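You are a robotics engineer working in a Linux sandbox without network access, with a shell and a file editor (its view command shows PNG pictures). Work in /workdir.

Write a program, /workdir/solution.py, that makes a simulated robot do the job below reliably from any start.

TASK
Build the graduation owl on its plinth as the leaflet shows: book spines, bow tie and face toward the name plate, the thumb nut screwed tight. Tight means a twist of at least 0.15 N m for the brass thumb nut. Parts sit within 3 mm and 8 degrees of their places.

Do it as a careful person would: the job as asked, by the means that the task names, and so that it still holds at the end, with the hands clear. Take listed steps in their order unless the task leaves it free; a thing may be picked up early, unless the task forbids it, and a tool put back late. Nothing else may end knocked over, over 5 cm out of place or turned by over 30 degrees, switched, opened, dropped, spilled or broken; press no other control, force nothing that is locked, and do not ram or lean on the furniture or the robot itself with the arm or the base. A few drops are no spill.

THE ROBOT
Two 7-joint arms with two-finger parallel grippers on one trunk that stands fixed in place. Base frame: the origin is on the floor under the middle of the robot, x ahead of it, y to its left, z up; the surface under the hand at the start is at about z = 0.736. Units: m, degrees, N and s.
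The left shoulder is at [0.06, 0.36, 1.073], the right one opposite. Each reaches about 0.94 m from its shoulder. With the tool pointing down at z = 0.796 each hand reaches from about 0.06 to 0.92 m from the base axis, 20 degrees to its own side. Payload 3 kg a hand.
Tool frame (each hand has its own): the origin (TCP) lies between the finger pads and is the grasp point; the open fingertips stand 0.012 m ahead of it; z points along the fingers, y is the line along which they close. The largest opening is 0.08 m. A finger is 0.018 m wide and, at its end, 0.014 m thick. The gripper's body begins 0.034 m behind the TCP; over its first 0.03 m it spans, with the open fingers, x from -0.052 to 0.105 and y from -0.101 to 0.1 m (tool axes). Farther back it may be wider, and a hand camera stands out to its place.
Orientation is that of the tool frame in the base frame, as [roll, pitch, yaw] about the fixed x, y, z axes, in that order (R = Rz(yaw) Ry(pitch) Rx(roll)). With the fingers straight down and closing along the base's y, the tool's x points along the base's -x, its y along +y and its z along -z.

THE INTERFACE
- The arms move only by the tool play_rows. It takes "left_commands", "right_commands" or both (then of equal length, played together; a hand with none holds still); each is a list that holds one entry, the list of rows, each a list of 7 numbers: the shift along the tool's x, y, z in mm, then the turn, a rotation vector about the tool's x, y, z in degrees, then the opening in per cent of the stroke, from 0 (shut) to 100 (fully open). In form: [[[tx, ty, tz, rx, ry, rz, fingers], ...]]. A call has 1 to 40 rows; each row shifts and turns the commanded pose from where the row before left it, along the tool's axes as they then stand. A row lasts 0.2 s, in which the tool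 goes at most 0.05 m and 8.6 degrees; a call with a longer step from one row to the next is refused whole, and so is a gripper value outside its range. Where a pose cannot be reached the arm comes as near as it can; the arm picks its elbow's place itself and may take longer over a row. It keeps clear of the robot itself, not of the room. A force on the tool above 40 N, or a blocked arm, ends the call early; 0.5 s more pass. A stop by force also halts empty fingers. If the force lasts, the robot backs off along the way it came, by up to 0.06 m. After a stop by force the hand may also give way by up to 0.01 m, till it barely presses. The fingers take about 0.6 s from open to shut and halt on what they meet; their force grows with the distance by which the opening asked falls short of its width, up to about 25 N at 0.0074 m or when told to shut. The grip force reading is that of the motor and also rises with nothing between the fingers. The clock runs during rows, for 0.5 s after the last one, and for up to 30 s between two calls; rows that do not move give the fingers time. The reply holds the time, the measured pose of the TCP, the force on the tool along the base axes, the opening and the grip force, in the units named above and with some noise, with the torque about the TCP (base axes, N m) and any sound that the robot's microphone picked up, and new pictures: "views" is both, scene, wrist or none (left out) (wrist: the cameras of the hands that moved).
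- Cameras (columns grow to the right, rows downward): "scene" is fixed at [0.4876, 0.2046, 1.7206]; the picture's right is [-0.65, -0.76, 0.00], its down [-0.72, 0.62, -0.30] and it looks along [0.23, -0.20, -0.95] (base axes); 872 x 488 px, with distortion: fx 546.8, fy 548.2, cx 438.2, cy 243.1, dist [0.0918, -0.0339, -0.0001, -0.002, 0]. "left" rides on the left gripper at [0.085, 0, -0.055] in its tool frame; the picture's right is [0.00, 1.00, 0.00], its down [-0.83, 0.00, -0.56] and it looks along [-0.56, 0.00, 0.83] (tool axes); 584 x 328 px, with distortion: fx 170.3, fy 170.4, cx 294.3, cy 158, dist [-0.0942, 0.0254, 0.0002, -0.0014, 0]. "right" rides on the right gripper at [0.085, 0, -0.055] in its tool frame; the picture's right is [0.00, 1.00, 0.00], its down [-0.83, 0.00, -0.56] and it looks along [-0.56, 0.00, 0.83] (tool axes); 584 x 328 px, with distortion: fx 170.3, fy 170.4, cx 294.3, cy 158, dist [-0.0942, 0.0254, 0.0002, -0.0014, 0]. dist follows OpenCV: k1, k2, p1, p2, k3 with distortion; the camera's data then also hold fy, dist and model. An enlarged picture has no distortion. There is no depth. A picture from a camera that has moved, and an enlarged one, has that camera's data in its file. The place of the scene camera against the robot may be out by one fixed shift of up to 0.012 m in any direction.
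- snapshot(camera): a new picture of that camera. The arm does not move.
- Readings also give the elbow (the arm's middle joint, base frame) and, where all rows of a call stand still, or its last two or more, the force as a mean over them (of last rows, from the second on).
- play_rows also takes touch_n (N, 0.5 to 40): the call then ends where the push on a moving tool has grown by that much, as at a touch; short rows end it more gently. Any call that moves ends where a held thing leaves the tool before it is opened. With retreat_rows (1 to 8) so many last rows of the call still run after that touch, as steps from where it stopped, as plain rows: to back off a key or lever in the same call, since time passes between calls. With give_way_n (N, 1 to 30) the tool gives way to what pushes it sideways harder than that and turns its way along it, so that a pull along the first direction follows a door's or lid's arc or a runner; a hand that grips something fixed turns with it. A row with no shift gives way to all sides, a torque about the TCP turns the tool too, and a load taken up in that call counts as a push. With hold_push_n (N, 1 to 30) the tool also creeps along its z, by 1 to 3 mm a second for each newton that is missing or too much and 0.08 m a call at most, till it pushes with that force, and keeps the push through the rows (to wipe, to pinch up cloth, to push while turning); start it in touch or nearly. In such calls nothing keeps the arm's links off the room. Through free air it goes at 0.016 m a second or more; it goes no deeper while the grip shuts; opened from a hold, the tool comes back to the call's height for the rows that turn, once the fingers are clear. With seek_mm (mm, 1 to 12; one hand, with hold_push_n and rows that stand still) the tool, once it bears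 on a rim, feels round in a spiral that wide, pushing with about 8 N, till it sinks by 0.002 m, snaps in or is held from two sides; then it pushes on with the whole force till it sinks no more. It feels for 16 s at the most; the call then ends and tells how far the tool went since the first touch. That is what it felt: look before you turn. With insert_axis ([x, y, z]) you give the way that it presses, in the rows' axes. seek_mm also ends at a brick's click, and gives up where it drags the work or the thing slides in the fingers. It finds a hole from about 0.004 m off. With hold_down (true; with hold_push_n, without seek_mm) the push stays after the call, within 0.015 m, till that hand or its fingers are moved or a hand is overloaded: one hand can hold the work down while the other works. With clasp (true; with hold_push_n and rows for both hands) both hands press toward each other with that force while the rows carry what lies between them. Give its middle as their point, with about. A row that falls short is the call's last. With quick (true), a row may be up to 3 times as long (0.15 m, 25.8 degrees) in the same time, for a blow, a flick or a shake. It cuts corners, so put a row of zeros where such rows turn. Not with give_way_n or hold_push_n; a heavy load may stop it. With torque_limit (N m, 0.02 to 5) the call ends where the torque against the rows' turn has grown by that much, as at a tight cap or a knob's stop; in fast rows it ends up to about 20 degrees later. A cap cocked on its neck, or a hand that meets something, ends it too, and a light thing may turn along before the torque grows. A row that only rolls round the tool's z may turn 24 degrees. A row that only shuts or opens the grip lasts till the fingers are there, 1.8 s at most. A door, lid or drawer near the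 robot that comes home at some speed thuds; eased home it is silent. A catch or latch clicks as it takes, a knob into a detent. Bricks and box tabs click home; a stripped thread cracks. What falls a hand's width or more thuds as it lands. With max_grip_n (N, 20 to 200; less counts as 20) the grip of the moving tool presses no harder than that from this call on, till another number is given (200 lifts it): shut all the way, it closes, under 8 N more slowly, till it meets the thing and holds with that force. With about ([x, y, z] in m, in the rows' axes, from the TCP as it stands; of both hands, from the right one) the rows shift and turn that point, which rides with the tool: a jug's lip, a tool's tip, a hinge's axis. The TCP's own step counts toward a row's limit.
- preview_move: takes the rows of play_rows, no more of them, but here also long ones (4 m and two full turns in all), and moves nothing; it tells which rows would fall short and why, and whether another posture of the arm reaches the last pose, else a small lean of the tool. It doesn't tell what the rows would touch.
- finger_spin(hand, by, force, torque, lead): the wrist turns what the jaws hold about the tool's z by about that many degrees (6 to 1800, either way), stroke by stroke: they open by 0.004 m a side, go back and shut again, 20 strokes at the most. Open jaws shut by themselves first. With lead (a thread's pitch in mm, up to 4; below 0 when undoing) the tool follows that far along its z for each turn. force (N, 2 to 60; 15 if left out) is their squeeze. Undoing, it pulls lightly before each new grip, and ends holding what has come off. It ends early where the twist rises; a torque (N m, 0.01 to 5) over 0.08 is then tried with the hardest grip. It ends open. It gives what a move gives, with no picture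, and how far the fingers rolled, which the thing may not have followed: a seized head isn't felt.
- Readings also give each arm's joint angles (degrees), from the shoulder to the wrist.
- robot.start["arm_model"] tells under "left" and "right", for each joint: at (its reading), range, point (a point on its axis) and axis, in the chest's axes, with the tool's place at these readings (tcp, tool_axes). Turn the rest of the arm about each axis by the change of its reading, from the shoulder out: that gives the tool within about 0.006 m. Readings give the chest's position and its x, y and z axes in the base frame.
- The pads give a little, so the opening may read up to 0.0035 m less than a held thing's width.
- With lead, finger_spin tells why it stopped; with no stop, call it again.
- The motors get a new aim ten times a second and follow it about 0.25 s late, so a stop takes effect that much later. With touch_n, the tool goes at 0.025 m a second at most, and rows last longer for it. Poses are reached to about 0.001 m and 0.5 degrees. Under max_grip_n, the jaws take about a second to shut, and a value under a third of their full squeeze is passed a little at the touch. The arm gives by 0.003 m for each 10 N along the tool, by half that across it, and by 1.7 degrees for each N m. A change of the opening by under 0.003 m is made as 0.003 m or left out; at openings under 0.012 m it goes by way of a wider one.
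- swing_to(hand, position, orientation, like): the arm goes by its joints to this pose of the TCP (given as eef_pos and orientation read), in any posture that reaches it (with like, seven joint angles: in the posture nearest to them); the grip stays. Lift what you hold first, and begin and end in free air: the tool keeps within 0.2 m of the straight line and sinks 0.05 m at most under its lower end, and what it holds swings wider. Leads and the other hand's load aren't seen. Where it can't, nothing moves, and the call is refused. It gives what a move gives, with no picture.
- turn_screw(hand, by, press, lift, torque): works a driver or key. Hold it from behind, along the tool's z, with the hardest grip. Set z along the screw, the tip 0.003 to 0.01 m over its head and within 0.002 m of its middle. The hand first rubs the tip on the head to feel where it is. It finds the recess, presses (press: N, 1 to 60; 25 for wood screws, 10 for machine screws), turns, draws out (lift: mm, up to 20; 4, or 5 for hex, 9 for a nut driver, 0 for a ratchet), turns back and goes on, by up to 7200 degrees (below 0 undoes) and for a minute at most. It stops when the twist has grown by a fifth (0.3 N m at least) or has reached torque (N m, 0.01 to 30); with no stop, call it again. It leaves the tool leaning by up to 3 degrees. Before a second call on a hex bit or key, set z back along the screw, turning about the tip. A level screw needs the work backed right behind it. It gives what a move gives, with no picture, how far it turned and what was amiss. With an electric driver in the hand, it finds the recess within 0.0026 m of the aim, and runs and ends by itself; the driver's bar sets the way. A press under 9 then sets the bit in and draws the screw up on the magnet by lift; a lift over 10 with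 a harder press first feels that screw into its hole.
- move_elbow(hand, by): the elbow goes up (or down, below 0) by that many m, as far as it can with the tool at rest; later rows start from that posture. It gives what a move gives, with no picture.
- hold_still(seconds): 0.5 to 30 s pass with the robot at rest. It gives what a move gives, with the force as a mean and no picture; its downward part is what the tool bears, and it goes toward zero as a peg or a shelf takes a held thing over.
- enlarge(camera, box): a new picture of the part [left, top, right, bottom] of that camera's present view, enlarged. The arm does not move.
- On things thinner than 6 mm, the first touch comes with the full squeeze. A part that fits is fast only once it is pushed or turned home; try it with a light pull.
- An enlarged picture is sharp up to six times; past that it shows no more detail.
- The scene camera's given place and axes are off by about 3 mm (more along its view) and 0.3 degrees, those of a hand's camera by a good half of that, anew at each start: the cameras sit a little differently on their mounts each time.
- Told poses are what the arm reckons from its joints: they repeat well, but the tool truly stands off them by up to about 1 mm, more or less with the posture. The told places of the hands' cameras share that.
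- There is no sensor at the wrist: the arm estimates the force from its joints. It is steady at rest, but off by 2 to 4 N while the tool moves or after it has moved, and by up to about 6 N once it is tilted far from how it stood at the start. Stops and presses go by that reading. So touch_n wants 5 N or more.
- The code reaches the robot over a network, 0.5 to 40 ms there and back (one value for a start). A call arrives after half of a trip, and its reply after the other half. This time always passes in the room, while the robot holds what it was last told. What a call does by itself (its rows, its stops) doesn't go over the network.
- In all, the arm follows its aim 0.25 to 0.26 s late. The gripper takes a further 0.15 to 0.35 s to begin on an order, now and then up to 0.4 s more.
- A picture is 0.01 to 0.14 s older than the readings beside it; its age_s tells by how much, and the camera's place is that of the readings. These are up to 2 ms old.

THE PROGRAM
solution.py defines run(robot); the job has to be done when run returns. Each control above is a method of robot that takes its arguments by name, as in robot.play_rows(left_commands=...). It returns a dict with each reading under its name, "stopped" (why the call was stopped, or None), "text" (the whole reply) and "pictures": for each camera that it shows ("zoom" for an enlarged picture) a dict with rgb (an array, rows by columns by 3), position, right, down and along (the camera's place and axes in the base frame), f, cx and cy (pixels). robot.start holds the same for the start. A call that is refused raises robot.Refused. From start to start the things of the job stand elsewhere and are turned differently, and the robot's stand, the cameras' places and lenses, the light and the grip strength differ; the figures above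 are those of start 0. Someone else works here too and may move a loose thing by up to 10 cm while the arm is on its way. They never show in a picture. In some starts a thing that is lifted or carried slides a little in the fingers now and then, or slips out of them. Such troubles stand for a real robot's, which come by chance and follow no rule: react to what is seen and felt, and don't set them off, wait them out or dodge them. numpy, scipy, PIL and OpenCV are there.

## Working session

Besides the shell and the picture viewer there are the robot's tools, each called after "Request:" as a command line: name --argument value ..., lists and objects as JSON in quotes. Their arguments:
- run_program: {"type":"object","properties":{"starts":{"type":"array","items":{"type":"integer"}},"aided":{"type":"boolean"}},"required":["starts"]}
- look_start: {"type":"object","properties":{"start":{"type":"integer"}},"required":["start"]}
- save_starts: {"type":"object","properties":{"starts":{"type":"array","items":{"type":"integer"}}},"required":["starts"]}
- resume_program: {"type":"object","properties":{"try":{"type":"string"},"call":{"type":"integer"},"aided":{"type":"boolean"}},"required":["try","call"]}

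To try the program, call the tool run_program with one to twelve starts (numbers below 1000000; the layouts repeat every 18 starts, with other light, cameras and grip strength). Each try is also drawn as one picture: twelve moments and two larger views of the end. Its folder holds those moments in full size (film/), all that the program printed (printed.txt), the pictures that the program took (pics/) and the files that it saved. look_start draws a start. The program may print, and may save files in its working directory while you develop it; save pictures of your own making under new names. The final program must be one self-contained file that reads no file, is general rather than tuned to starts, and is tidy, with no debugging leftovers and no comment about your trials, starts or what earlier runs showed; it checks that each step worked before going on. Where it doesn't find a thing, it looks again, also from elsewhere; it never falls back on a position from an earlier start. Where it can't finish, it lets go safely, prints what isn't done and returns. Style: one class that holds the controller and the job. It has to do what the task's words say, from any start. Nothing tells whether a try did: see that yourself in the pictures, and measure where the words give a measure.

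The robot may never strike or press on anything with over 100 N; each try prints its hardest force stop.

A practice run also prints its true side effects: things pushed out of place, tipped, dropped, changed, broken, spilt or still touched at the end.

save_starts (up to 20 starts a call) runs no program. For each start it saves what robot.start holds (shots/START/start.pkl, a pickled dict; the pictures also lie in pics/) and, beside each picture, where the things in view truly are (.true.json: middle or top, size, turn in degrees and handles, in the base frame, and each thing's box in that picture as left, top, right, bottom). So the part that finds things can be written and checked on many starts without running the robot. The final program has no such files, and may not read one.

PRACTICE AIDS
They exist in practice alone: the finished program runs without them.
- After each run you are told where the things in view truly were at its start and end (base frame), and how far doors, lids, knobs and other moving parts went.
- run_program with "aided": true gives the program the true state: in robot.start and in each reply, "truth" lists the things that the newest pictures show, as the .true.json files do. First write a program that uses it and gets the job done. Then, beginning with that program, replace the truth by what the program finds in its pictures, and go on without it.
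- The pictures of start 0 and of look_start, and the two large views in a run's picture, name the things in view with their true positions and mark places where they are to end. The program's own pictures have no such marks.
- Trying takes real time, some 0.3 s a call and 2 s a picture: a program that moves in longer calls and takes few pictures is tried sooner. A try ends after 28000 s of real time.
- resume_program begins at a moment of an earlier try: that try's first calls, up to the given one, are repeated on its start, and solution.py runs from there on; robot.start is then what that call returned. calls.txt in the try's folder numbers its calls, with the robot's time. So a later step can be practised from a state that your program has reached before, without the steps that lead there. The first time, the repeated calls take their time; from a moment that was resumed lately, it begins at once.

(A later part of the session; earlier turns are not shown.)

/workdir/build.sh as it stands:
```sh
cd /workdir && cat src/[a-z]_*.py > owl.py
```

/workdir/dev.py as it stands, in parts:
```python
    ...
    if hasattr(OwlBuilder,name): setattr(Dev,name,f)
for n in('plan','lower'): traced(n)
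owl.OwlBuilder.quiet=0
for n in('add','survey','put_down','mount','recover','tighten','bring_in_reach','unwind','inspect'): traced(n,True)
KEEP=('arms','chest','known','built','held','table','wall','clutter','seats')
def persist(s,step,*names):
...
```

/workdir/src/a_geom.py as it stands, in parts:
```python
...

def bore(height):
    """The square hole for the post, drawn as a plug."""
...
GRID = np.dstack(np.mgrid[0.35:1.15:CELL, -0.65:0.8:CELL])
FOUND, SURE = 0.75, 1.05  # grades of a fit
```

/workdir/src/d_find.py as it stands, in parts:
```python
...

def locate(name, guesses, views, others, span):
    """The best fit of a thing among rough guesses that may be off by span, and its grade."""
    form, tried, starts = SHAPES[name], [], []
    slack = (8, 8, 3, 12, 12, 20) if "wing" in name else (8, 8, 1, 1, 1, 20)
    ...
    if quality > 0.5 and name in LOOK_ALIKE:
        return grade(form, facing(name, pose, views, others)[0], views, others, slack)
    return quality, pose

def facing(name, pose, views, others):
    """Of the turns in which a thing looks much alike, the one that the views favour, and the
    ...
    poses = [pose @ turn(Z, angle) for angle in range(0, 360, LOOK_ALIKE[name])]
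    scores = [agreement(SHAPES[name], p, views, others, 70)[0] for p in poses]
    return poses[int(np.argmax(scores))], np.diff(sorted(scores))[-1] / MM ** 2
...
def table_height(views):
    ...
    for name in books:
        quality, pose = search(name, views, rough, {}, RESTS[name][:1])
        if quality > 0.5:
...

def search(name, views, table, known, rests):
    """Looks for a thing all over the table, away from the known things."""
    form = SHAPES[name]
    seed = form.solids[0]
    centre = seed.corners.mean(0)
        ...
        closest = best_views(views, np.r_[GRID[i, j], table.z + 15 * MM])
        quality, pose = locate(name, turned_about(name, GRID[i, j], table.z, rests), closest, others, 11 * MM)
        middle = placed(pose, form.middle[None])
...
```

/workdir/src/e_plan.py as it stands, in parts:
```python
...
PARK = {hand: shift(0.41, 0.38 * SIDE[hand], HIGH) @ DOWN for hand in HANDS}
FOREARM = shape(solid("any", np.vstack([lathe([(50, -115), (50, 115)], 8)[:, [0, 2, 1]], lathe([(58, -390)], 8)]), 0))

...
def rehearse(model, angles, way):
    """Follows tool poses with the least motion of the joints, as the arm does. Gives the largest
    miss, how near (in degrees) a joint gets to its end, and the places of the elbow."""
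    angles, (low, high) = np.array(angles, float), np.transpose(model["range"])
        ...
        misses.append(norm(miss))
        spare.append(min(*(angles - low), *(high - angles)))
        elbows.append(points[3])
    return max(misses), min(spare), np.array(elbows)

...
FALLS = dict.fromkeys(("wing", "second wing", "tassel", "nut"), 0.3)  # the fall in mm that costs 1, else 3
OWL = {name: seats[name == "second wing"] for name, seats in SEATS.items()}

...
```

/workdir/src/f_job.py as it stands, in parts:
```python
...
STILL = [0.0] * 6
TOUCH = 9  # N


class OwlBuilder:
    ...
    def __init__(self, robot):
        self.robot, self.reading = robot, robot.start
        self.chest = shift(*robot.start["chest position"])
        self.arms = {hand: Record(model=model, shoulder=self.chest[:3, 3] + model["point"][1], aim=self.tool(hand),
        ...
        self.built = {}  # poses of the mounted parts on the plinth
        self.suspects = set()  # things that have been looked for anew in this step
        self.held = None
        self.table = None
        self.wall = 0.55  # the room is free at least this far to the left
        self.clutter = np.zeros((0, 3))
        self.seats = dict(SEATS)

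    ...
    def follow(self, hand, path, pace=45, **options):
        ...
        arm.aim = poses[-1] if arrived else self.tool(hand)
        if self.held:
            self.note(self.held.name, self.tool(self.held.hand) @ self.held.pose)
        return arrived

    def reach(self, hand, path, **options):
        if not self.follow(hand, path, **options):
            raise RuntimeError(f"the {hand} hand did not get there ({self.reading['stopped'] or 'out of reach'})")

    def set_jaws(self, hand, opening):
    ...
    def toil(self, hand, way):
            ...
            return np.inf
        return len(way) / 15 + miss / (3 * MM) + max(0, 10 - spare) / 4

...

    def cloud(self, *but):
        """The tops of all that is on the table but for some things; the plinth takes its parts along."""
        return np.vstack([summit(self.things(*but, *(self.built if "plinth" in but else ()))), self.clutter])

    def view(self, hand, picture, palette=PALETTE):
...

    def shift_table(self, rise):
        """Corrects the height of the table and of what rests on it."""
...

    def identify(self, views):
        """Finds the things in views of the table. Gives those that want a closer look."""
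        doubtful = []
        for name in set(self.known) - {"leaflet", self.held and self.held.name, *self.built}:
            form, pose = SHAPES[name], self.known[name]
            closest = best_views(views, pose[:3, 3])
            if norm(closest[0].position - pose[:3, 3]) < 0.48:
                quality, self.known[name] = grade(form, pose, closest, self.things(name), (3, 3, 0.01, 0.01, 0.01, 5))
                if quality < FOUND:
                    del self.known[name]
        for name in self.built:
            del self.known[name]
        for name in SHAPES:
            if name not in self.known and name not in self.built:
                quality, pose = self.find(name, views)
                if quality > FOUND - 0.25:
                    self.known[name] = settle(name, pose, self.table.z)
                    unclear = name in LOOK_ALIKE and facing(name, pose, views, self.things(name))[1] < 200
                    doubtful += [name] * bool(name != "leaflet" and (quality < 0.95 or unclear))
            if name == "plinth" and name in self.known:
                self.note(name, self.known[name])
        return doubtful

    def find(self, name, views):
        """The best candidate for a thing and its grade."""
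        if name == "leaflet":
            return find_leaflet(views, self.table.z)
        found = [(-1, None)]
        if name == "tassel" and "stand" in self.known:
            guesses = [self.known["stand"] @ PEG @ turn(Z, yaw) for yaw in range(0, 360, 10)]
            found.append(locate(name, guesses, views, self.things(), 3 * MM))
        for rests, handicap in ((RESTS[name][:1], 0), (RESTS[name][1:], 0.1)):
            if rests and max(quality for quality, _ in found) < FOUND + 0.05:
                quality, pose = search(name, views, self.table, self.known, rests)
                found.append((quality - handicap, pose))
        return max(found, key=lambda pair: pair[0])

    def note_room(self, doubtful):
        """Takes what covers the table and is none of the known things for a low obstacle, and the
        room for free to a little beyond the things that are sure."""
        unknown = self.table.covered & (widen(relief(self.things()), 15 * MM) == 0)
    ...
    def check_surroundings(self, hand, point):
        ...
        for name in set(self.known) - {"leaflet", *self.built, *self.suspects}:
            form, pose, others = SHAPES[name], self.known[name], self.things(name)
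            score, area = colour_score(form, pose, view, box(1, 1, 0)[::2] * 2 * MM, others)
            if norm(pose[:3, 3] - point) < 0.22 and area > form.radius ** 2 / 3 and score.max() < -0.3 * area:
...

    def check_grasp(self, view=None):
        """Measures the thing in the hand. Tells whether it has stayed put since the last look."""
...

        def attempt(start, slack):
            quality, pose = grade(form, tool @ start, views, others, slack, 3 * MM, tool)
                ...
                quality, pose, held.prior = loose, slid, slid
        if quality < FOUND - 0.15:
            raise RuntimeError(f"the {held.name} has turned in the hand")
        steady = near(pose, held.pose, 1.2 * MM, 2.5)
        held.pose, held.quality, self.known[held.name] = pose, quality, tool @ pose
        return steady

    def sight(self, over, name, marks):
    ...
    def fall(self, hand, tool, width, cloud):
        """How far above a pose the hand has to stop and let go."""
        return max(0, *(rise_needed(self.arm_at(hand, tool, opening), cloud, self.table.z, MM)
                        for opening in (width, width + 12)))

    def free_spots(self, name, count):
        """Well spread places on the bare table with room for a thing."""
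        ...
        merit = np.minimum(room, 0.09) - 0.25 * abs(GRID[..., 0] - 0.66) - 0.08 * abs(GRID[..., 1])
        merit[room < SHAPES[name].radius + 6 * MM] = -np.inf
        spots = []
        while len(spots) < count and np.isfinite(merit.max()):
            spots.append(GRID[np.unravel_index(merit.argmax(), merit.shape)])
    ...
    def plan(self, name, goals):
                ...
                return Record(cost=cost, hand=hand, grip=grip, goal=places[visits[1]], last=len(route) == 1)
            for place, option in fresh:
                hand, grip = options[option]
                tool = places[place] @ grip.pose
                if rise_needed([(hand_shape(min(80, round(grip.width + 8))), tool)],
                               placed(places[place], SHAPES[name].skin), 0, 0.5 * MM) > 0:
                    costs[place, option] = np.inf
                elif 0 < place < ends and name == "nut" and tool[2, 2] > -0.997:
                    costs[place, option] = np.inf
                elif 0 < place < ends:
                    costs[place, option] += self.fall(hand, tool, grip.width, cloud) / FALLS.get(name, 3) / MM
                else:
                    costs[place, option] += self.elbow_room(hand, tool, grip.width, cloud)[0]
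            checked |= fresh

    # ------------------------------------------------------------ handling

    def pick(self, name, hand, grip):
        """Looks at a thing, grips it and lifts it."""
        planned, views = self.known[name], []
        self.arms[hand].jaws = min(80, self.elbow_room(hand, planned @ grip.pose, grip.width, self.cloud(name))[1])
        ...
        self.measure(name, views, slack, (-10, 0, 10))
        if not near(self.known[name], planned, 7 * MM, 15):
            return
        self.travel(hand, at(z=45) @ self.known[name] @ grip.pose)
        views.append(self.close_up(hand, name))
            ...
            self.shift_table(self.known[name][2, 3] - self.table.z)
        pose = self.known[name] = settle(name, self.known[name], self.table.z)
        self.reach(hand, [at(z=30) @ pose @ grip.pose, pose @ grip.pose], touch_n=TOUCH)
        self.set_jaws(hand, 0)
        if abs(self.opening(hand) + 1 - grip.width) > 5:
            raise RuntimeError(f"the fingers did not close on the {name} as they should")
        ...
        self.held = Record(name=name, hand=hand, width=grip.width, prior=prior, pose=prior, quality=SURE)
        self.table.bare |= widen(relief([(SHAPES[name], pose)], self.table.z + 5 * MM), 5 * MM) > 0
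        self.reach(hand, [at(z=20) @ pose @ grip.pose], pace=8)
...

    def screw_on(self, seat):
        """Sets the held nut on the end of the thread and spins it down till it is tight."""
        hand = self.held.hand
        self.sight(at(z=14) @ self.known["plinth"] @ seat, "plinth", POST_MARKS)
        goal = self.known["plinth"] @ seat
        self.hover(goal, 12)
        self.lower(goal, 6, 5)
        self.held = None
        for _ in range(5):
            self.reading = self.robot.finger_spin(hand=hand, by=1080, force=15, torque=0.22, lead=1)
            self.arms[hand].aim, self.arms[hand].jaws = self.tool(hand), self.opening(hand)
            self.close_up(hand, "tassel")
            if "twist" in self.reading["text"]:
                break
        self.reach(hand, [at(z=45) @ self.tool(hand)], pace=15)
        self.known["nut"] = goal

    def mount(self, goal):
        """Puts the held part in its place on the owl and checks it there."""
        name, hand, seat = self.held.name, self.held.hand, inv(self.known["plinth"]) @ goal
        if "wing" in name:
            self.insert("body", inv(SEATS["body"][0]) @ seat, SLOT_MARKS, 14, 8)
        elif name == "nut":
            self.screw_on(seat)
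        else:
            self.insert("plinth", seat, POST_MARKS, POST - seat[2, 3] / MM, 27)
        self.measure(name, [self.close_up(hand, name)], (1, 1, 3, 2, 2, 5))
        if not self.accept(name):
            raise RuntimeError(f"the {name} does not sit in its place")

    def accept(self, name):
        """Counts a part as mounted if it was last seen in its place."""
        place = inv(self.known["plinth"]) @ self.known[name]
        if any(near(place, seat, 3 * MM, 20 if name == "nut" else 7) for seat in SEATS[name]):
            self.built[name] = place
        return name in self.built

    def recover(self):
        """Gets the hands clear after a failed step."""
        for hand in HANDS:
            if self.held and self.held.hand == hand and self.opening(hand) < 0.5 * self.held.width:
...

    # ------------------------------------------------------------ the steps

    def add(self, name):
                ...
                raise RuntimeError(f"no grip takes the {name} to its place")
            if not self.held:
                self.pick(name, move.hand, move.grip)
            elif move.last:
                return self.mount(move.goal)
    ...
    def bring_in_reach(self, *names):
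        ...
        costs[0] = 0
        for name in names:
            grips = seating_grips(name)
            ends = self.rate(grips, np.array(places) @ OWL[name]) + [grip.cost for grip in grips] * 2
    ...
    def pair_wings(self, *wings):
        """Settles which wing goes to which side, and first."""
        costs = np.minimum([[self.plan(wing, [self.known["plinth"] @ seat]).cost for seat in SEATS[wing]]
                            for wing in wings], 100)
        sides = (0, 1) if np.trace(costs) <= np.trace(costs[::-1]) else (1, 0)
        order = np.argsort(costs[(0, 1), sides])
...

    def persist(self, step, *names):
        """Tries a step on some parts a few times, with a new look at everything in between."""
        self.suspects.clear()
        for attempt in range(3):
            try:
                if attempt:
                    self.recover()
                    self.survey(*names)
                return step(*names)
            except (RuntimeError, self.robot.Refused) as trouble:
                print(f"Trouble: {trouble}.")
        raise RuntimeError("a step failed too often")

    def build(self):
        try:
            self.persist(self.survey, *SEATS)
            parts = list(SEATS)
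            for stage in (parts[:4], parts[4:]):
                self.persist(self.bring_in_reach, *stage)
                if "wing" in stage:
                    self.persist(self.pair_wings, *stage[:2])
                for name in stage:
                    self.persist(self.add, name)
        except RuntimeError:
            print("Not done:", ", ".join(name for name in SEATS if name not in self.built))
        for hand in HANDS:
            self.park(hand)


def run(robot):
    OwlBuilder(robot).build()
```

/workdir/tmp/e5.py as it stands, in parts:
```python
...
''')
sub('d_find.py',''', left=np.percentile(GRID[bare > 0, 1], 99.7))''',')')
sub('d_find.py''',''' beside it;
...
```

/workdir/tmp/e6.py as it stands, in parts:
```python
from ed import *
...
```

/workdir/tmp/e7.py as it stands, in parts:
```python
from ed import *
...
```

```bash
cd /workdir/tmp && cat > e20.py <<'EOF'
from ed import *
A='a_geom.py';D='d_find.py';E='e_plan.py';F='f_job.py'
sub(A,'''def bore(height):''','''def joined(things):
    """One shape made of (shape, pose) pairs."""
    return shape(*[solid(list(PAINT)[piece.paint], placed(pose, piece.corners) / MM, 3 * bool(len(piece.rim)))
                   for form, pose in things for piece in form.solids])


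def bore(height):''')
sub(D,'''def locate(name, guesses, views, others, span):
    """The best fit of a thing among rough guesses that may be off by span, and its grade."""
    form, tried, starts = SHAPES[name], [], []''','''def locate(name, guesses, views, others, span, form=None):
    """The best fit of a thing among rough guesses that may be off by span, and its grade."""
    form, tried, starts = form or SHAPES[name], [], []''')
sub(D,'facing(name, pose, views, others)[0], views','facing(name, form, pose, views, others)[0], views')
sub(D,'def facing(name, pose, views, others):','def facing(name, form, pose, views, others):')
sub(D,'agreement(SHAPES[name], p, views, others, 70)','agreement(form, p, views, others, 70)')
sub(D,'''def search(name, views, table, known, rests):
    """Looks for a thing all over the table, away from the known things."""
    form = SHAPES[name]
''','''def search(name, form, views, table, known, rests):
    """Looks for a thing all over the table, away from the known things."""
''')
sub(D,'search(name, views, rough, {}','search(name, SHAPES[name], views, rough, {}')
sub(D,'closest, others, 11 * MM)','closest, others, 11 * MM, form)')

sub(F,'''        self.held = None
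        self.table = None''','''        self.owl = SHAPES["plinth"]  # the plinth and the mounted parts as one shape
        self.tight = False
        self.held = None
        self.table = None''')
sub(F,'''        if self.held:
            self.note(self.held.name, self.tool(self.held.hand) @ self.held.pose)
        return arrived
''','''        if self.held:
            self.note(self.held.name, self.tool(self.held.hand) @ self.held.pose)
            if "left the tool" in str(self.reading["stopped"]) or self.opening(self.held.hand) < 0.5 * self.held.width:
                name, self.held = self.held.name, None
                self.forget(name)
                raise RuntimeError(f"the {name} has slipped out of the hand")
        return arrived
''')
sub(F,'''    def shift_table(self, rise):''','''    def forget(self, name):
        for lost in [name, *(self.built if name == "plinth" else ())]:
            self.known.pop(lost, None)

    def shift_table(self, rise):''')
sub(F,'''    def cloud(self, *but):
        """The tops of all that is on the table but for some things; the plinth takes its parts along."""
        return np.vstack([summit(self.things(*but, *(self.built if "plinth" in but else ()))), self.clutter])
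''','''    def single_out(self, name):
        """The shape of a loose thing, and all the other things; the plinth takes its parts along."""
        return (self.owl, self.things(name, *self.built)) if name == "plinth" else (SHAPES.get(name), self.things(name))

    def cloud(self, but):
        """The tops of all that is on the table but for one loose thing."""
        return np.vstack([summit(self.single_out(but)[1]), self.clutter])
''')
between(F,'    def identify(self, views):','    def note_room','''    def identify(self, views):
        """Finds the things in views of the table. Gives those that want a closer look."""
        doubtful = []
        for name in set(self.known) - {"leaflet", self.held and self.held.name, *self.built}:
            (form, others), pose = self.single_out(name), self.known[name]
            closest = best_views(views, pose[:3, 3])
            if norm(closest[0].position - pose[:3, 3]) < 0.48:
                quality, pose = grade(form, pose, closest, others, (3, 3, 0.01, 0.01, 0.01, 5))
                self.note(name, pose)
                if quality < FOUND:
                    self.forget(name)
        for name in SHAPES:
            if name not in self.known and name not in self.built:
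                quality, pose = self.find(name, views)
                if quality > FOUND - 0.25:
                    form, others = self.single_out(name)
                    self.note(name, settle(name, pose, self.table.z))
                    unclear = name in LOOK_ALIKE and facing(name, form, pose, views, others)[1] < 200
                    doubtful += [name] * bool(name != "leaflet" and (quality < 0.95 or unclear))
        return doubtful

    def find(self, name, views):
        """The best candidate for a thing and its grade."""
        if name == "leaflet":
            return find_leaflet(views, self.table.z)
        (form, others), found, guesses = self.single_out(name), [(-1, None)], []
        if name == "tassel" and "stand" in self.known:
            guesses += [self.known["stand"] @ PEG @ turn(Z, yaw) for yaw in range(0, 360, 10)]
        if name in self.handled and name in SEATS and "plinth" in self.known:
            step = 10 if name == "tassel" else 180 if "wing" in name else 90
            guesses += [self.known["plinth"] @ turn(Z, yaw) @ OWL[name] @ at(z=4 * (name == "nut"))
                        for yaw in range(0, SYMMETRY.get(name, 360), step)]
        if guesses:
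            found.append(locate(name, guesses, best_views(views, guesses[-1][:3, 3], 5), others, 3 * MM))
        for rests, handicap in ((RESTS[name][:1], 0), (RESTS[name][1:], 0.1)):
            if rests and max(quality for quality, _ in found) < (SURE if name in self.handled else FOUND + 0.05):
                quality, pose = search(name, form, views, self.table, self.known, rests)
                found.append((quality - handicap, pose))
        return max(found, key=lambda pair: pair[0])

''')
sub(F,'''        self.suspects = set()  # things''','''        self.handled = set()  # things that have been in a hand
        self.suspects = set()  # things''')
sub(F,'''        if quality < FOUND:
            del self.known[name]
            return
        self.note(name, settle''','''        if quality < FOUND:
            self.forget(name)
            return
        self.note(name, settle''')
sub(F,'''            form, pose, others = SHAPES[name], self.known[name], self.things(name)
            score, area''','''            (form, others), pose = self.single_out(name), self.known[name]
            score, area''')
between(F,'    def check_grasp(self, view=None):','        def attempt(start','''    def screened(self, hand, tool, name, pose):
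        """The share of a thing at a pose that other things hide from a hand's camera."""
        eye, skin = (tool @ self.arms[hand].mount)[:3, 3], SHAPES[name].skin
        return (cast(self.single_out(name)[1], eye, placed(pose, skin[::len(skin) // 150]) - eye)[0] < 0.95).mean()

    def check_grasp(self):
        """Measures the thing in the hand. Tells whether it has stayed put since the last look."""
        held = self.held
        form, tool, others = SHAPES[held.name], self.tool(held.hand), self.things(held.name)
        if self.screened(held.hand, tool, held.name, tool @ held.pose) > 0.4:
            return True
        views = [self.close_up(held.hand, held.name)]

''')
sub(F,'''        if quality < FOUND - 0.15:
            raise RuntimeError(f"the {held.name} has turned in the hand")
        steady = near(pose, held.pose, 1.2 * MM, 2.5)
        held.pose, held.quality, self.known[held.name] = pose, quality, tool @ pose
        return steady
''','''        held.quality = quality
        if quality < FAINT:
            raise RuntimeError(f"the {held.name} has turned in the hand")
        steady, held.pose = near(pose, held.pose, 1.2 * MM, 2.5), pose
        self.note(held.name, tool @ pose)
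        return steady
''')
sub(A,'FOUND, SURE = 0.75, 1.05','FAINT, FOUND, SURE = 0.55, 0.75, 1.05')
sub(F,'if quality > FOUND - 0.25:','if quality > FAINT:')
sub(F,'''    def free_spots(self, name, count):''','''    def contortion(self, hand, tool):
        """What it costs an arm to come down to a tool pose from its first posture; 0 if no joint nears its end."""
        model, over, best = self.arms[hand].model, at(z=100) @ tool, np.inf
        for way in swings(self.chest @ kinematics(model, np.array(model["at"]))[0], over):
            miss, spare, _ = rehearse(model, model["at"], inv(self.chest) @ [*way[::2], blend(over, tool, 0.5), tool])
            best = min(best, max(0, miss[-3:].max() / MM - 2) + max(0, 4 - spare[-3:, 3:].min()))
            if not best:
                break
        return best

    def free_spots(self, name, count):''')
sub(E,'''as the arm does. Gives the largest
    miss, how near (in degrees) a joint gets to its end, and the places of the elbow."""''','''as the arm does. Gives, for each pose,
    the miss, how near (in degrees) each joint is to its end, and the place of the elbow."""''')
sub(E,'spare.append(min(*(angles - low), *(high - angles)))','spare.append(np.minimum(angles - low, high - angles))')
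sub(E,'return max(misses), min(spare), np.array(elbows)','return np.array(misses), np.array(spare), np.array(elbows)')
sub(F,'miss / (3 * MM) + max(0, 10 - spare) / 4','miss.max() / (3 * MM) + max(0, 10 - spare.min()) / 4')
between(F,'''            for place, option in fresh:''','''    # ------------------------------------------------------------ handling''','''            for place, option in fresh:
                costs[place, option] += self.hindrance(name, places[place], *options[option], cloud, 0 < place < ends)
            checked |= fresh

    def hindrance(self, name, place, hand, grip, cloud, final):
        """What the things around and the ends of the joints add to the cost of a grip on a thing at a place."""
        tool, jaws = place @ grip.pose, hand_shape(min(80, round(grip.width + 8)))
        if rise_needed([(jaws, tool)], placed(place, SHAPES[name].skin), 0, 0.5 * MM) > 0:
            return np.inf
        if final and name == "nut" and tool[2, 2] > -0.997:
            return np.inf
        cost = (self.fall(hand, tool, grip.width, cloud) / FALLS.get(name, 3) / MM if final
                else self.elbow_room(hand, tool, grip.width, cloud)[0])
        if cost < 50:
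            cost += 20 * max(0, self.screened(hand, at(z=20) @ tool, name, at(z=20) @ place) - 0.1 - 0.3 * final * ("wing" not in name))
            cost += self.contortion(hand, tool)
        return cost

''')
sub(F,'''        self.table.bare |= widen''','''        self.handled.add(name)
        self.table.bare |= widen''')
between(F,'    def screw_on(self, seat):','    # ------------------------------------------------------------ the steps','''    def screw_on(self, seat):
        """Sets the held nut on the end of the thread and screws it down."""
        self.sight(at(z=14) @ self.known["plinth"] @ seat, "plinth", POST_MARKS)
        goal = self.known["plinth"] @ seat
        self.hover(goal, 12)
        self.lower(goal, 6, 5)
        hand, self.held, self.known["nut"] = self.held.hand, None, goal
        self.tighten(hand)

    def tighten(self, hand):
        """Spins the nut between the fingers till it takes the twist asked for. A stop is borne out
        by a second one, or by the whole owl having turned along."""
        arm, stops = self.arms[hand], 0
        for angle in [900] * 2 + [360] * 8:
            self.reading = self.robot.finger_spin(hand=hand, by=angle, force=15, torque=TWIST, lead=PITCH)
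            arm.aim, arm.jaws = self.tool(hand), self.opening(hand)
            stops += "rose to the torque" in self.reading["text"]
            if self.follow_owl(hand) > 12 or stops > 1:
                break
            if self.tool(hand)[2, 3] < self.known["plinth"][2, 3] + 200 * MM:
                self.reach(hand, [at(z=2) @ self.tool(hand)])
        else:
            raise RuntimeError("the nut does not get tight")
        self.tight = True
        self.nip_up(hand)
        self.reach(hand, [at(z=45) @ self.tool(hand)], pace=15)
        self.follow_owl(hand)

    def nip_up(self, hand):
        """Turns the nut a little further while pressing the plinth to the table, so that it bears more twist."""
        self.follow(hand, [self.tool(hand) @ turn(Z, -20)])
        self.set_jaws(hand, 0)
        self.follow(hand, [at(z=-1.5) @ self.tool(hand), at(z=-1.5) @ self.tool(hand) @ turn(Z, 24)])
        self.set_jaws(hand, 38)

    def follow_owl(self, hand):
        """Measures by how many degrees the owl under a hand has turned about its post."""
        before, views = self.known["plinth"], [self.overview(hand, sharp=False)]
        guesses = [before @ turn(Z, yaw) for yaw in range(0, 360, 5)]
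        guess = max(guesses, key=lambda pose: agreement(self.owl, pose, views, cells=50)[0])
        self.note("plinth", fit(self.owl, guess, views, (1, 1, 0.1, 0.1, 0.1, 5))[0])
        self.known["nut"] = self.known["plinth"] @ OWL["nut"]
        return gap(before, self.known["plinth"])[1]

    def mount(self, goal):
        """Puts the held part in its place on the owl and checks it there."""
        name, hand, seat = self.held.name, self.held.hand, inv(self.known["plinth"]) @ goal
        if "wing" in name:
            self.insert("body", inv(OWL["body"]) @ seat, SLOT_MARKS, 14, 8)
        elif name == "nut":
            self.screw_on(seat)
        else:
            self.insert("plinth", seat, POST_MARKS, POST - seat[2, 3] / MM, 27)
        self.measure(name, [self.close_up(hand, name)], (1, 1, 3, 3, 3, 5))
        if not self.accept(name):
            raise RuntimeError(f"the {name} does not sit in its place")

    def accept(self, name):
        """Counts a part as mounted if it was last seen in its place."""
        middle = shift(*SHAPES[name].middle * ("wing" in name))
        place = inv(self.known["plinth"]) @ self.known[name] @ middle
        for seat in SEATS[name]:
            if near(place, seat @ middle, 3.5 * MM, PLAY.get(name, 7)) and (self.tight or name != "nut"):
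                self.built[name] = seat
                self.note("plinth", self.known["plinth"])
                self.owl = joined([(SHAPES["plinth"], np.eye(4))] + [(SHAPES[part], self.built[part]) for part in self.built])
                return True
        return False

    def set_aside(self):
        """Lays the held thing on a free spot as it hangs in the hand."""
        name, hand, pose = self.held.name, self.held.hand, self.known[self.held.name]
        drop = self.table.z - placed(pose, SHAPES[name].corners)[:, 2].min()
        goals = [shift(*(spot - pose[:2, 3]), drop) @ pose for spot in self.free_spots(name, 8)]
        costs = [self.effort(hand, tool) + self.elbow_room(hand, tool, self.held.width, self.cloud(name))[0]
                 for tool in (at(z=5) @ goal @ inv(self.held.pose) for goal in goals)]
        goal = goals[int(np.argmin(costs))]
        self.travel(hand, at(z=40) @ goal @ inv(self.held.pose))
        self.lower(goal, 0, 6)
        self.release()
        self.forget(name)

    def recover(self):
        """Gets the hands clear after a failed step."""
        for hand in HANDS:
            if not self.held and not self.arms[hand].jaws:
                self.set_jaws(hand, self.opening(hand) + 10)
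            if self.tool(hand)[2, 3] < HIGH - 0.06:
                self.follow(hand, [at(z=50) @ self.tool(hand)], pace=15)
        if self.held and self.held.quality < FAINT:
            self.set_aside()

''')
sub(E,'''OWL = {name''','''PLAY = {"wing": 10, "second wing": 10, "nut": 20}  # by how many degrees a seated part may seem to be off, else 7
OWL = {name''')
sub(F,'TOUCH = 9  # N','TOUCH = 9  # N\nTWIST, PITCH = 0.2, 1  # N m, with a margin; mm a turn')
sub(F,'''            if not self.held:
                self.pick(name, move.hand, move.grip)
            elif move.last:''','''            if not self.held and name == "nut" and near(self.known[name], move.goal, 12 * MM, 180):
                self.approach(name, move.hand, move.grip)
                self.tighten(move.hand)
            elif not self.held:
                self.pick(name, move.hand, move.grip)
            elif move.last:''')
sub(F,'''    def pick(self, name, hand, grip):
        """Looks at a thing, grips it and lifts it."""''','''    def approach(self, name, hand, grip):
        """Looks at a thing and puts the open fingers round it, unless it is too far from where it was taken to be."""''')
sub(F,'''        if not near(self.known[name], planned, 7 * MM, 15):
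            return
''','''        if not near(self.known[name], planned, 7 * MM, 15):
            return False
''')
sub(F,'''        pose = self.known[name] = settle(name, self.known[name], self.table.z)
        self.reach(hand, [at(z=30) @ pose @ grip.pose, pose @ grip.pose], touch_n=TOUCH)
        self.set_jaws(hand, 0)
''','''        self.note(name, settle(name, self.known[name], self.table.z))
        self.reach(hand, [at(z=height) @ self.known[name] @ grip.pose for height in (30, 0)], touch_n=TOUCH)
        return True

    def pick(self, name, hand, grip):
        """Grips a thing and lifts it."""
        if not self.approach(name, hand, grip):
            return
        pose = self.known[name]
        self.set_jaws(hand, 0)
''')
between(F,'    def persist(self','def run(robot)','''    def persist(self, step, *names):
        """Tries a step on some parts several times, with a new look at everything in between."""
        self.suspects.clear()
        for attempt in range(7):
            try:
                if attempt:
                    self.recover()
                    self.survey(*names)
                return step(*names)
            except self.troubles as trouble:
                print(f"Trouble: {trouble}.")
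        raise RuntimeError("a step failed too often")

    def withdraw(self):
        """Lays down what is still in a hand and takes both hands away."""
        with suppress(*self.troubles):
            self.recover()
            if self.held:
                self.set_aside()
        for hand in HANDS:
            with suppress(*self.troubles):
                self.park(hand)

    def build(self):
        parts = list(SEATS)
        with suppress(*self.troubles):
            self.persist(self.survey, *parts)
            for stage in (parts[:4], parts[4:]):
                self.persist(self.bring_in_reach, *stage)
                if "wing" in stage:
                    self.persist(self.pair_wings, *stage[:2])
                for name in stage:
                    self.persist(self.add, name)
        self.withdraw()
        missing = [name for name in parts if name not in self.built]
        print(f"Not done: {', '.join(missing)}." if missing else "The owl is built and its nut is tight.")


''')
sub(F,'''        self.robot, self.reading = robot, robot.start
''','''        self.robot, self.reading, self.troubles = robot, robot.start, (RuntimeError, robot.Refused)
''')
sub(F,'''        for name in names:
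            grips = seating_grips(name)''','''        for name in set(names) & set(self.known):
            grips = seating_grips(name)''')
sub(F,'''        """Settles which wing goes to which side, and first."""
''','''        """Settles which wing goes to which side, and first."""
        if not all(wing in self.known for wing in wings):
            raise RuntimeError("a wing is not to be seen")
''')
sub(F,'''        merit[room < SHAPES[name].radius + 6 * MM] = -np.inf
''','''        merit[room < SHAPES[name].radius + 6 * MM] = -np.inf
        merit -= 2 * np.maximum(0, abs(GRID - self.spread.mean(0)) - np.ptp(self.spread, axis=0) / 2).max(-1)
''')
build()
EOF
python e20.py; cd ..; grep -n "def note_room" -A14 src/f_job.py; python - <<'EOF'
import json,glob,numpy as np
for s in range(18):
    T={}
    for f in glob.glob(f'/workdir/shots/{s}/**/*.true.json',recursive=True):
        J=json.load(open(f)); J=J if isinstance(J,list) else J.get('things',J)
        for t in J: T[t['name'],tuple(t['centre'])]=t
    P=np.array([k[1] for k in T if 'leaflet' not in k[0]])
    print(s,len(P),P[:,:2].min(0),P[:,:2].max(0),[k[1][:2] for k in T if 'plinth' in k[0] or 'leaf' in k[0]])
EOF
```

```text
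301:    def note_room(self, doubtful):
302-        """Takes what covers the table and is none of the known things for a low obstacle, and the
303-        room for free to a little beyond the things that are sure."""
304-        unknown = self.table.covered & (widen(relief(self.things()), 15 * MM) == 0)
305-        cells = GRID[ndimage.binary_opening(unknown, np.ones((9, 9)))][::3]
306-        self.clutter = np.c_[cells, np.full(len(cells), self.table.z + 32 * MM)]
307-        for form, pose in self.things("leaflet", *doubtful):
308-            self.wall = max(self.wall, placed(pose, form.corners)[:, 1].max() + 0.23 * (pose[2, 3] < self.table.z + 0.05))
309-
310-    def hidden(self, hand, tool, points, *but):
311-        """The share of some points that a hand's camera would not see from a pose of its tool."""
312-        arm = self.arms[hand]
313-        things = [(fingers_shape(round(self.opening(hand))), tool), *self.things(*but, self.held and self.held.name)]
314-        if self.held:
315-            things.append((SHAPES[self.held.name], tool @ self.held.pose))
0 16 [ 0.557 -0.521] [0.838 0.331] [(0.615, 0.029)]
1 15 [ 0.562 -0.467] [0.847 0.25 ] [(0.763, -0.004)]
2 16 [ 0.63  -0.404] [0.883 0.474] [(0.776, 0.243)]
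3 16 [ 0.533 -0.532] [0.813 0.324] [(0.798, 0.076)]
4 15 [ 0.572 -0.438] [0.86  0.327] [(0.764, 0.04)]
5 15 [ 0.561 -0.294] [0.886 0.509] [(0.829, 0.19)]
6 16 [ 0.603 -0.444] [0.885 0.383] [(0.796, 0.116)]
7 16 [ 0.562 -0.449] [0.807 0.403] [(0.787, 0.098)]
8 16 [ 0.572 -0.407] [0.878 0.408] [(0.779, 0.119)]
9 16 [ 0.554 -0.345] [0.8   0.517] [(0.8, 0.178)]
10 16 [ 0.583 -0.34 ] [0.885 0.376] [(0.585, 0.225)]
11 16 [ 0.585 -0.51 ] [0.901 0.241] [(0.643, -0.081)]
12 16 [ 0.578 -0.347] [0.9   0.513] [(0.7, 0.295)]
13 16 [ 0.601 -0.349] [0.901 0.39 ] [(0.751, 0.084)]
14 14 [ 0.588 -0.272] [0.878 0.407] [(0.722, 0.257)]
15 16 [ 0.601 -0.554] [0.93  0.282] [(0.753, 0.027)]
16 16 [ 0.553 -0.587] [0.907 0.248] [(0.786, -0.029)]
17 16 [ 0.574 -0.383] [0.839 0.395] [(0.757, 0.045)]
```

```bash
cd /workdir/tmp && cat > e21.py <<'EOF'
from ed import *
A='a_geom.py';D='d_find.py';E='e_plan.py';F='f_job.py'
sub(F,'''        self.clutter = np.zeros((0, 3))
''','''        self.sites = []  # places where the table is known to be, since things have lain there
        self.clutter = np.zeros((0, 3))
''')
sub(F,'''        for form, pose in self.things("leaflet", *doubtful):
            self.wall = max(self.wall, placed(pose, form.corners)[:, 1].max() + 0.23 * (pose[2, 3] < self.table.z + 0.05))
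''','''        for form, pose in self.things("leaflet", *doubtful):
            if pose[2, 3] < self.table.z + 0.05:
                self.wall = max(self.wall, placed(pose, form.corners)[:, 1].max() + 0.23)
                self.sites.append(pose[:2, 3])
''')
sub(F,'''        merit -= 2 * np.maximum(0, abs(GRID - self.spread.mean(0)) - np.ptp(self.spread, axis=0) / 2).max(-1)
''','''        merit -= norm(GRID - np.clip(GRID, np.min(self.sites, 0), np.max(self.sites, 0)), axis=-1)
''')
sub(F,'''            if self.tool(hand)[2, 3] < self.known["plinth"][2, 3] + 200 * MM:
                self.reach(hand, [at(z=2) @ self.tool(hand)])
''','')
sub(F,'[360] * 8','[360] * 6')
sub(F,'''                self.approach(name, move.hand, move.grip)
                self.tighten(move.hand)''','''                if self.approach(name, move.hand, move.grip):
                    self.tighten(move.hand)''')
build()
EOF
python e21.py; cd ..; sed -i "s/KEEP=('arms',/KEEP=('owl','handled','sites','tight','arms',/; s/'recover','tighten',/'recover','tighten','set_aside',/; s/for n in('plan','lower')/for n in('plan','lower','follow_owl')/" dev.py; cp tmp/devsol.py solution.py
cd tmp; cat > t5.py <<'EOF'
from case import *
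import time
from dev import fmt
for run in('015_start11','015_start9'):
    D=load(run);seen=set()
    for c in D['cases']:
        if c['kind']=='measure' and c['name'] in SEATS and not c['held'] and c['name'] not in seen:
            seen.add(c['name']);b=builder(c);b.wall=.6 if '11' in run else .77;b.sites=[p[:2,3] for p in b.known.values()]
            t=time.time();m=b.plan(c['name'],[b.known['plinth']@s for s in SEATS[c['name']]]);print(c['k'],c['name'],fmt(m)[:110],getattr(m,'last',''),round(time.time()-t,1))
EOF
python t5.py
```

```text
Traceback (most recent call last):
  File "/workdir/tmp/t5.py", line 8, in <module>
    seen.add(c['name']);b=builder(c);b.wall=.6 if '11' in run else .77;b.sites=[p[:2,3] for p in b.known.values()]
                          ~~~~~~~^^^
  File "/workdir/tmp/case.py", line 16, in builder
    b=OwlBuilder(Record(start=st));b.reading=dict(st);b.known=dict(c['known']);b.built=dict(c['built']);b.held=c['held'] and Record(**c['held'])
  File "/workdir/owl.py", line 950, in __init__
    self.robot, self.reading, self.troubles = robot, robot.start, (RuntimeError, robot.Refused)
                                                                                 ^^^^^^^^^^^^^
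AttributeError: 'types.SimpleNamespace' object has no attribute 'Refused'
```

```bash
cd /workdir/tmp; sed -i "s/Record(start=st))/Record(start=st,Refused=KeyError))/; s/    return b$/    b.sites=[p[:2,3] for n,p in b.known.items() if n!='leaflet'];b.wall=max(.55,max(p[1] for p in b.sites)+.25);b.handled=set(b.built)\n    b.owl=joined([(SHAPES['plinth'],np.eye(4))]+[(SHAPES[n],p) for n,p in b.built.items()])\n    return b/" case.py; python t5.py
```

```text
2 red book cost=6.21 hand=left grip=grip(z[-0.8  0.  -0.6] x[-0.6  0.   0.8] at[31.   0.  17.5]) goal=(641.3,-81.0,760.1  True 0.8
10 green book cost=9.60 hand=left grip=grip(z[ 0.  0. -1.] x[-1.  0. -0.] at[31.   0.  14.5]) goal=(595.0,27.5,747.5 y30.0 t False 2.6
28 blue book cost=9.59 hand=left grip=grip(z[-0.6  0.  -0.8] x[-0.8  0.   0.6] at[31.   0.  17.8]) goal=(590.0,35.0,746.7 y False 2.2
48 body cost=3.02 hand=left grip=grip(z[-0.7  0.  -0.7] x[-0.7  0.   0.7] at[ 2.7  0.  32.9]) goal=(641.2,-78.5,808.3  True 1.8
56 wing cost=7.89 hand=right grip=grip(z[-0.5  0.  -0.9] x[ 0.9 -0.  -0.5] at[ 2.  -0.  32.9]) goal=(675.0,-79.0,817.8 True 1.9
2 red book cost=10.68 hand=left grip=grip(z[-0.  0. -1.] x[ 1. -0. -0.] at[31.  -0.  14.5]) goal=(605.0,-110.0,730.1 y90. False 0.7
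14 green book cost=10.44 hand=left grip=grip(z[ 0.  0. -1.] x[-0. -1. -0.] at[ -0. -17.  14.]) goal=(697.5,250.0,731.4 y-150 False 1.4
26 blue book cost=8.07 hand=left grip=grip(z[ 0.  0. -1.] x[-1.  0. -0.] at[31.   0.  14.5]) goal=(600.0,257.5,730.7 y30.0  False 0.9
38 body cost=2.16 hand=left grip=grip(z[-0.6  0.  -0.8] x[-0.8  0.   0.6] at[ 2.3  0.  33.3]) goal=(800.4,176.7,793.1  True 1.4
50 wing cost=3.29 hand=left grip=grip(z[-0.5  0.  -0.9] x[ 0.9 -0.  -0.5] at[ 2.  -0.  32.9]) goal=(790.0,208.6,801.2  True 1.0
58 second wing cost=9.91 hand=left grip=grip(z[-0.3  0.  -1. ] x[-1.   0.   0.3] at[ 1.2  0.  33.2]) goal=(600.1,42.6,745.2 y False 1.0
70 collar cost=5.58 hand=left grip=grip(z[-0.6  0.  -0.8] x[-0.8  0.   0.6] at[ 1.7 -7.4 17.8]) goal=(781.6,177.3,844.8  True 1.3
78 head cost=1.00 hand=left grip=grip(z[-0.2  0.6 -0.8] x[-0.2  0.8  0.6] at[ 0.6 -2.2 25.3]) goal=(781.8,177.3,857.9  True 0.4
86 mortarboard cost=2.18 hand=left grip=grip(z[ 0.3  0.  -1. ] x[-1.   0.  -0.3] at[-17.9   0.   16.9]) goal=(782.1,177.1,897 True 0.6
94 tassel cost=0.46 hand=left grip=grip(z[-0.  0. -1.] x[ 0.8 -0.6 -0. ] at[ 0.  -0.  13.5]) goal=(781.3,177.8,913.4 y-1 True 0.2
102 nut cost=0.08 hand=left grip=grip(z[ 0.  0. -1.] x[-1.  0. -0.] at[-0.   0.  14.5]) goal=(782.2,177.6,919.5 y-105. True 0.3
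```

```bash
cd /workdir/tmp; cat > t6.py <<'EOF'
from case import *
from dev import fmt
D=load('015_start9');c=D['by'][58];b=builder(c);n='second wing'
for seat in SEATS[n][1:2] if near(c['built']['wing'],SEATS[n][0],.01,20) else SEATS[n][:1]:
    place=b.known['plinth']@seat;cloud=b.cloud(n)
    for k,g in enumerate(GRIPS[n][::5]):
        tool=place@g.pose;f=b.fall('left',tool,36,cloud)*1000
        t0=b.known[n]@g.pose
        if f<20: print((0,180)[k//20],-114+12*(k%20),'fall %.1f scr %.2f eff %.1f con %.1f'%(f,b.screened('left',at(z=20)@tool,n,at(z=20)@place),b.effort('left',tool),b.contortion('left',tool)),'| start scr %.2f eff %.1f con %.1f room'%(b.screened('left',at(z=20)@t0,n,at(z=20)@b.known[n]),b.effort('left',t0),b.contortion('left',t0)),b.elbow_room('left',t0,36,cloud))
EOF
python t6.py; sh lg.sh 015_start9 | grep "plan.*wing"
```

```text
0 6 fall 5.9 scr 0.61 eff 0.1 con 0.0 | start scr 0.00 eff 0.0 con 0.0 room (0, 50)
0 18 fall 1.5 scr 0.68 eff 0.1 con 0.0 | start scr 0.00 eff 0.4 con 0.0 room (0, 50)
0 30 fall 8.5 scr 0.73 eff 0.2 con 0.0 | start scr 0.00 eff inf con 0.0 room (5, 44)
0 42 fall 0.0 scr 0.00 eff 0.5 con 0.0 | start scr 0.00 eff inf con 45.6 room (inf, 44)
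0 54 fall 0.0 scr 0.00 eff 1.1 con 0.0 | start scr 0.00 eff inf con 205.0 room (inf, 44)
0 66 fall 0.0 scr 0.00 eff 2.0 con 0.0 | start scr 0.00 eff inf con 285.5 room (inf, 44)
0 78 fall 0.6 scr 0.00 eff inf con 3.9 | start scr 0.00 eff inf con 265.1 room (inf, 44)
180 -78 fall 0.6 scr 0.00 eff inf con 3.7 | start scr 0.00 eff inf con 278.0 room (inf, 44)
180 -66 fall 0.0 scr 0.00 eff 2.0 con 0.0 | start scr 0.00 eff inf con 209.9 room (inf, 44)
180 -54 fall 0.0 scr 0.00 eff 1.1 con 0.0 | start scr 0.00 eff inf con 151.2 room (inf, 44)
180 -42 fall 0.0 scr 0.00 eff 0.5 con 0.0 | start scr 0.00 eff inf con 69.1 room (inf, 44)
180 -30 fall 8.5 scr 0.00 eff 0.2 con 0.0 | start scr 0.00 eff inf con 11.0 room (5, 44)
 228 311 plan wing -> cost=5.98 hand=left grip=grip(z[-0.7 0. -0.7] x[-0.7 0. 0.7] at[4.7 0. 32.4]) last=True 0s
 228 311 plan wing -> cost=3.01 hand=left grip=grip(z[-0.1 -0.3 -1.] x[-1. 0. 0.1] at[0.4 1. 33.2]) last=True 0s
 228 311 plan second wing -> cost=9.18 hand=left grip=grip(z[0.3 0. -1.] x[-1. 0. -0.3] at[-1.2 0. 33.2]) last=False 0s
 228 311 plan second wing -> cost=5.98 hand=left grip=grip(z[-0.3 0. -1.] x[-1. 0. 0.3] at[1.2 0. 33.2]) last=True 0s
 228 311 plan wing -> cost=5.98 hand=left grip=grip(z[-0.7 0. -0.7] x[-0.7 0. 0.7] at[4.7 0. 32.4]) last=True 0s
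 238 327 plan wing -> cost=0.36 hand=left grip=grip(z[-0.7 0. -0.7] x[-0.7 0. 0.7] at[5. -0.4 32.3]) last=True 0s
 252 345 plan second wing -> cost=5.93 hand=left grip=grip(z[-0.3 0. -1.] x[-1. 0. 0.3] at[1.2 0. 33.2]) last=True 0s
 262 359 plan second wing -> cost=7.94 hand=left grip=grip(z[-0.3 -0. -0.9] x[-0.9 0. 0.3] at[1.2 -0.5 32.2]) last=True 0s
```

```bash
cd /workdir/tmp && cat > e22.py <<'EOF'
from ed import *
A='a_geom.py';D='d_find.py';E='e_plan.py';F='f_job.py'
sub(F,'''        return max(0, *(rise_needed(self.arm_at(hand, tool, opening), cloud, self.table.z, MM)
                        for opening in (width, width + 12)))''','''        return max(0, rise_needed([(PALM, tool)], cloud, self.table.z, 3 * MM), *(
            rise_needed(self.arm_at(hand, tool, opening), cloud, self.table.z, MM) for opening in (width, width + 12)))''')
sub(E,'FOREARM = shape(','PALM = shape(*hand_shape(0).solids[4:])\nFOREARM = shape(')
build()
EOF
python e22.py; python t5.py | cut -c1-100,125-
```

```text
2 red book cost=6.21 hand=left grip=grip(z[-0.8  0.  -0.6] x[-0.6  0.   0.8] at[31.   0.  17.5]) goaue 0.8
10 green book cost=9.60 hand=left grip=grip(z[ 0.  0. -1.] x[-1.  0. -0.] at[31.   0.  14.5]) goal=( False 2.6
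28 blue book cost=9.59 hand=left grip=grip(z[-0.6  0.  -0.8] x[-0.8  0.   0.6] at[31.   0.  17.8]) gFalse 2.2
48 body cost=3.75 hand=left grip=grip(z[-0.7  0.  -0.7] x[-0.7  0.   0.7] at[ 2.7  0.  32.9]) goal=(2.0
56 wing cost=7.89 hand=right grip=grip(z[-0.5  0.  -0.9] x[ 0.9 -0.  -0.5] at[ 2.  -0.  32.9]) goal=1.9
2 red book cost=10.68 hand=left grip=grip(z[-0.  0. -1.] x[ 1. -0. -0.] at[31.  -0.  14.5]) goal=(60lse 0.7
14 green book cost=11.60 hand=left grip=grip(z[-0.  -0.3 -0.9] x[-0.  -0.9  0.3] at[ 0.   1.  16.5]) False 1.3
26 blue book cost=8.07 hand=left grip=grip(z[ 0.  0. -1.] x[-1.  0. -0.] at[31.   0.  14.5]) goal=(6False 0.9
38 body cost=4.25 hand=left grip=grip(z[-0.7  0.  -0.7] x[-0.7  0.   0.7] at[ 2.7  0.  32.9]) goal=(2.0
50 wing cost=3.29 hand=left grip=grip(z[-0.5  0.  -0.9] x[ 0.9 -0.  -0.5] at[ 2.  -0.  32.9]) goal=(1.1
58 second wing cost=9.91 hand=left grip=grip(z[-0.3  0.  -1. ] x[-1.   0.   0.3] at[ 1.2  0.  33.2])y False 1.1
70 collar cost=9.05 hand=left grip=grip(z[-0.8  0.  -0.6] x[-0.6  0.   0.8] at[ 2.3 -7.4 17.5]) goale 1.7
78 head cost=1.00 hand=left grip=grip(z[-0.2  0.6 -0.8] x[-0.2  0.8  0.6] at[ 0.6 -2.2 25.3]) goal=(0.4
86 mortarboard cost=2.18 hand=left grip=grip(z[ 0.3  0.  -1. ] x[-1.   0.  -0.3] at[-17.9   0.   16.7 True 0.6
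94 tassel cost=0.46 hand=left grip=grip(z[-0.  0. -1.] x[ 0.8 -0.6 -0. ] at[ 0.  -0.  13.5]) goal=(7e 0.2
102 nut cost=0.08 hand=left grip=grip(z[ 0.  0. -1.] x[-1.  0. -0.] at[-0.   0.  14.5]) goal=(782.2,0.3
```

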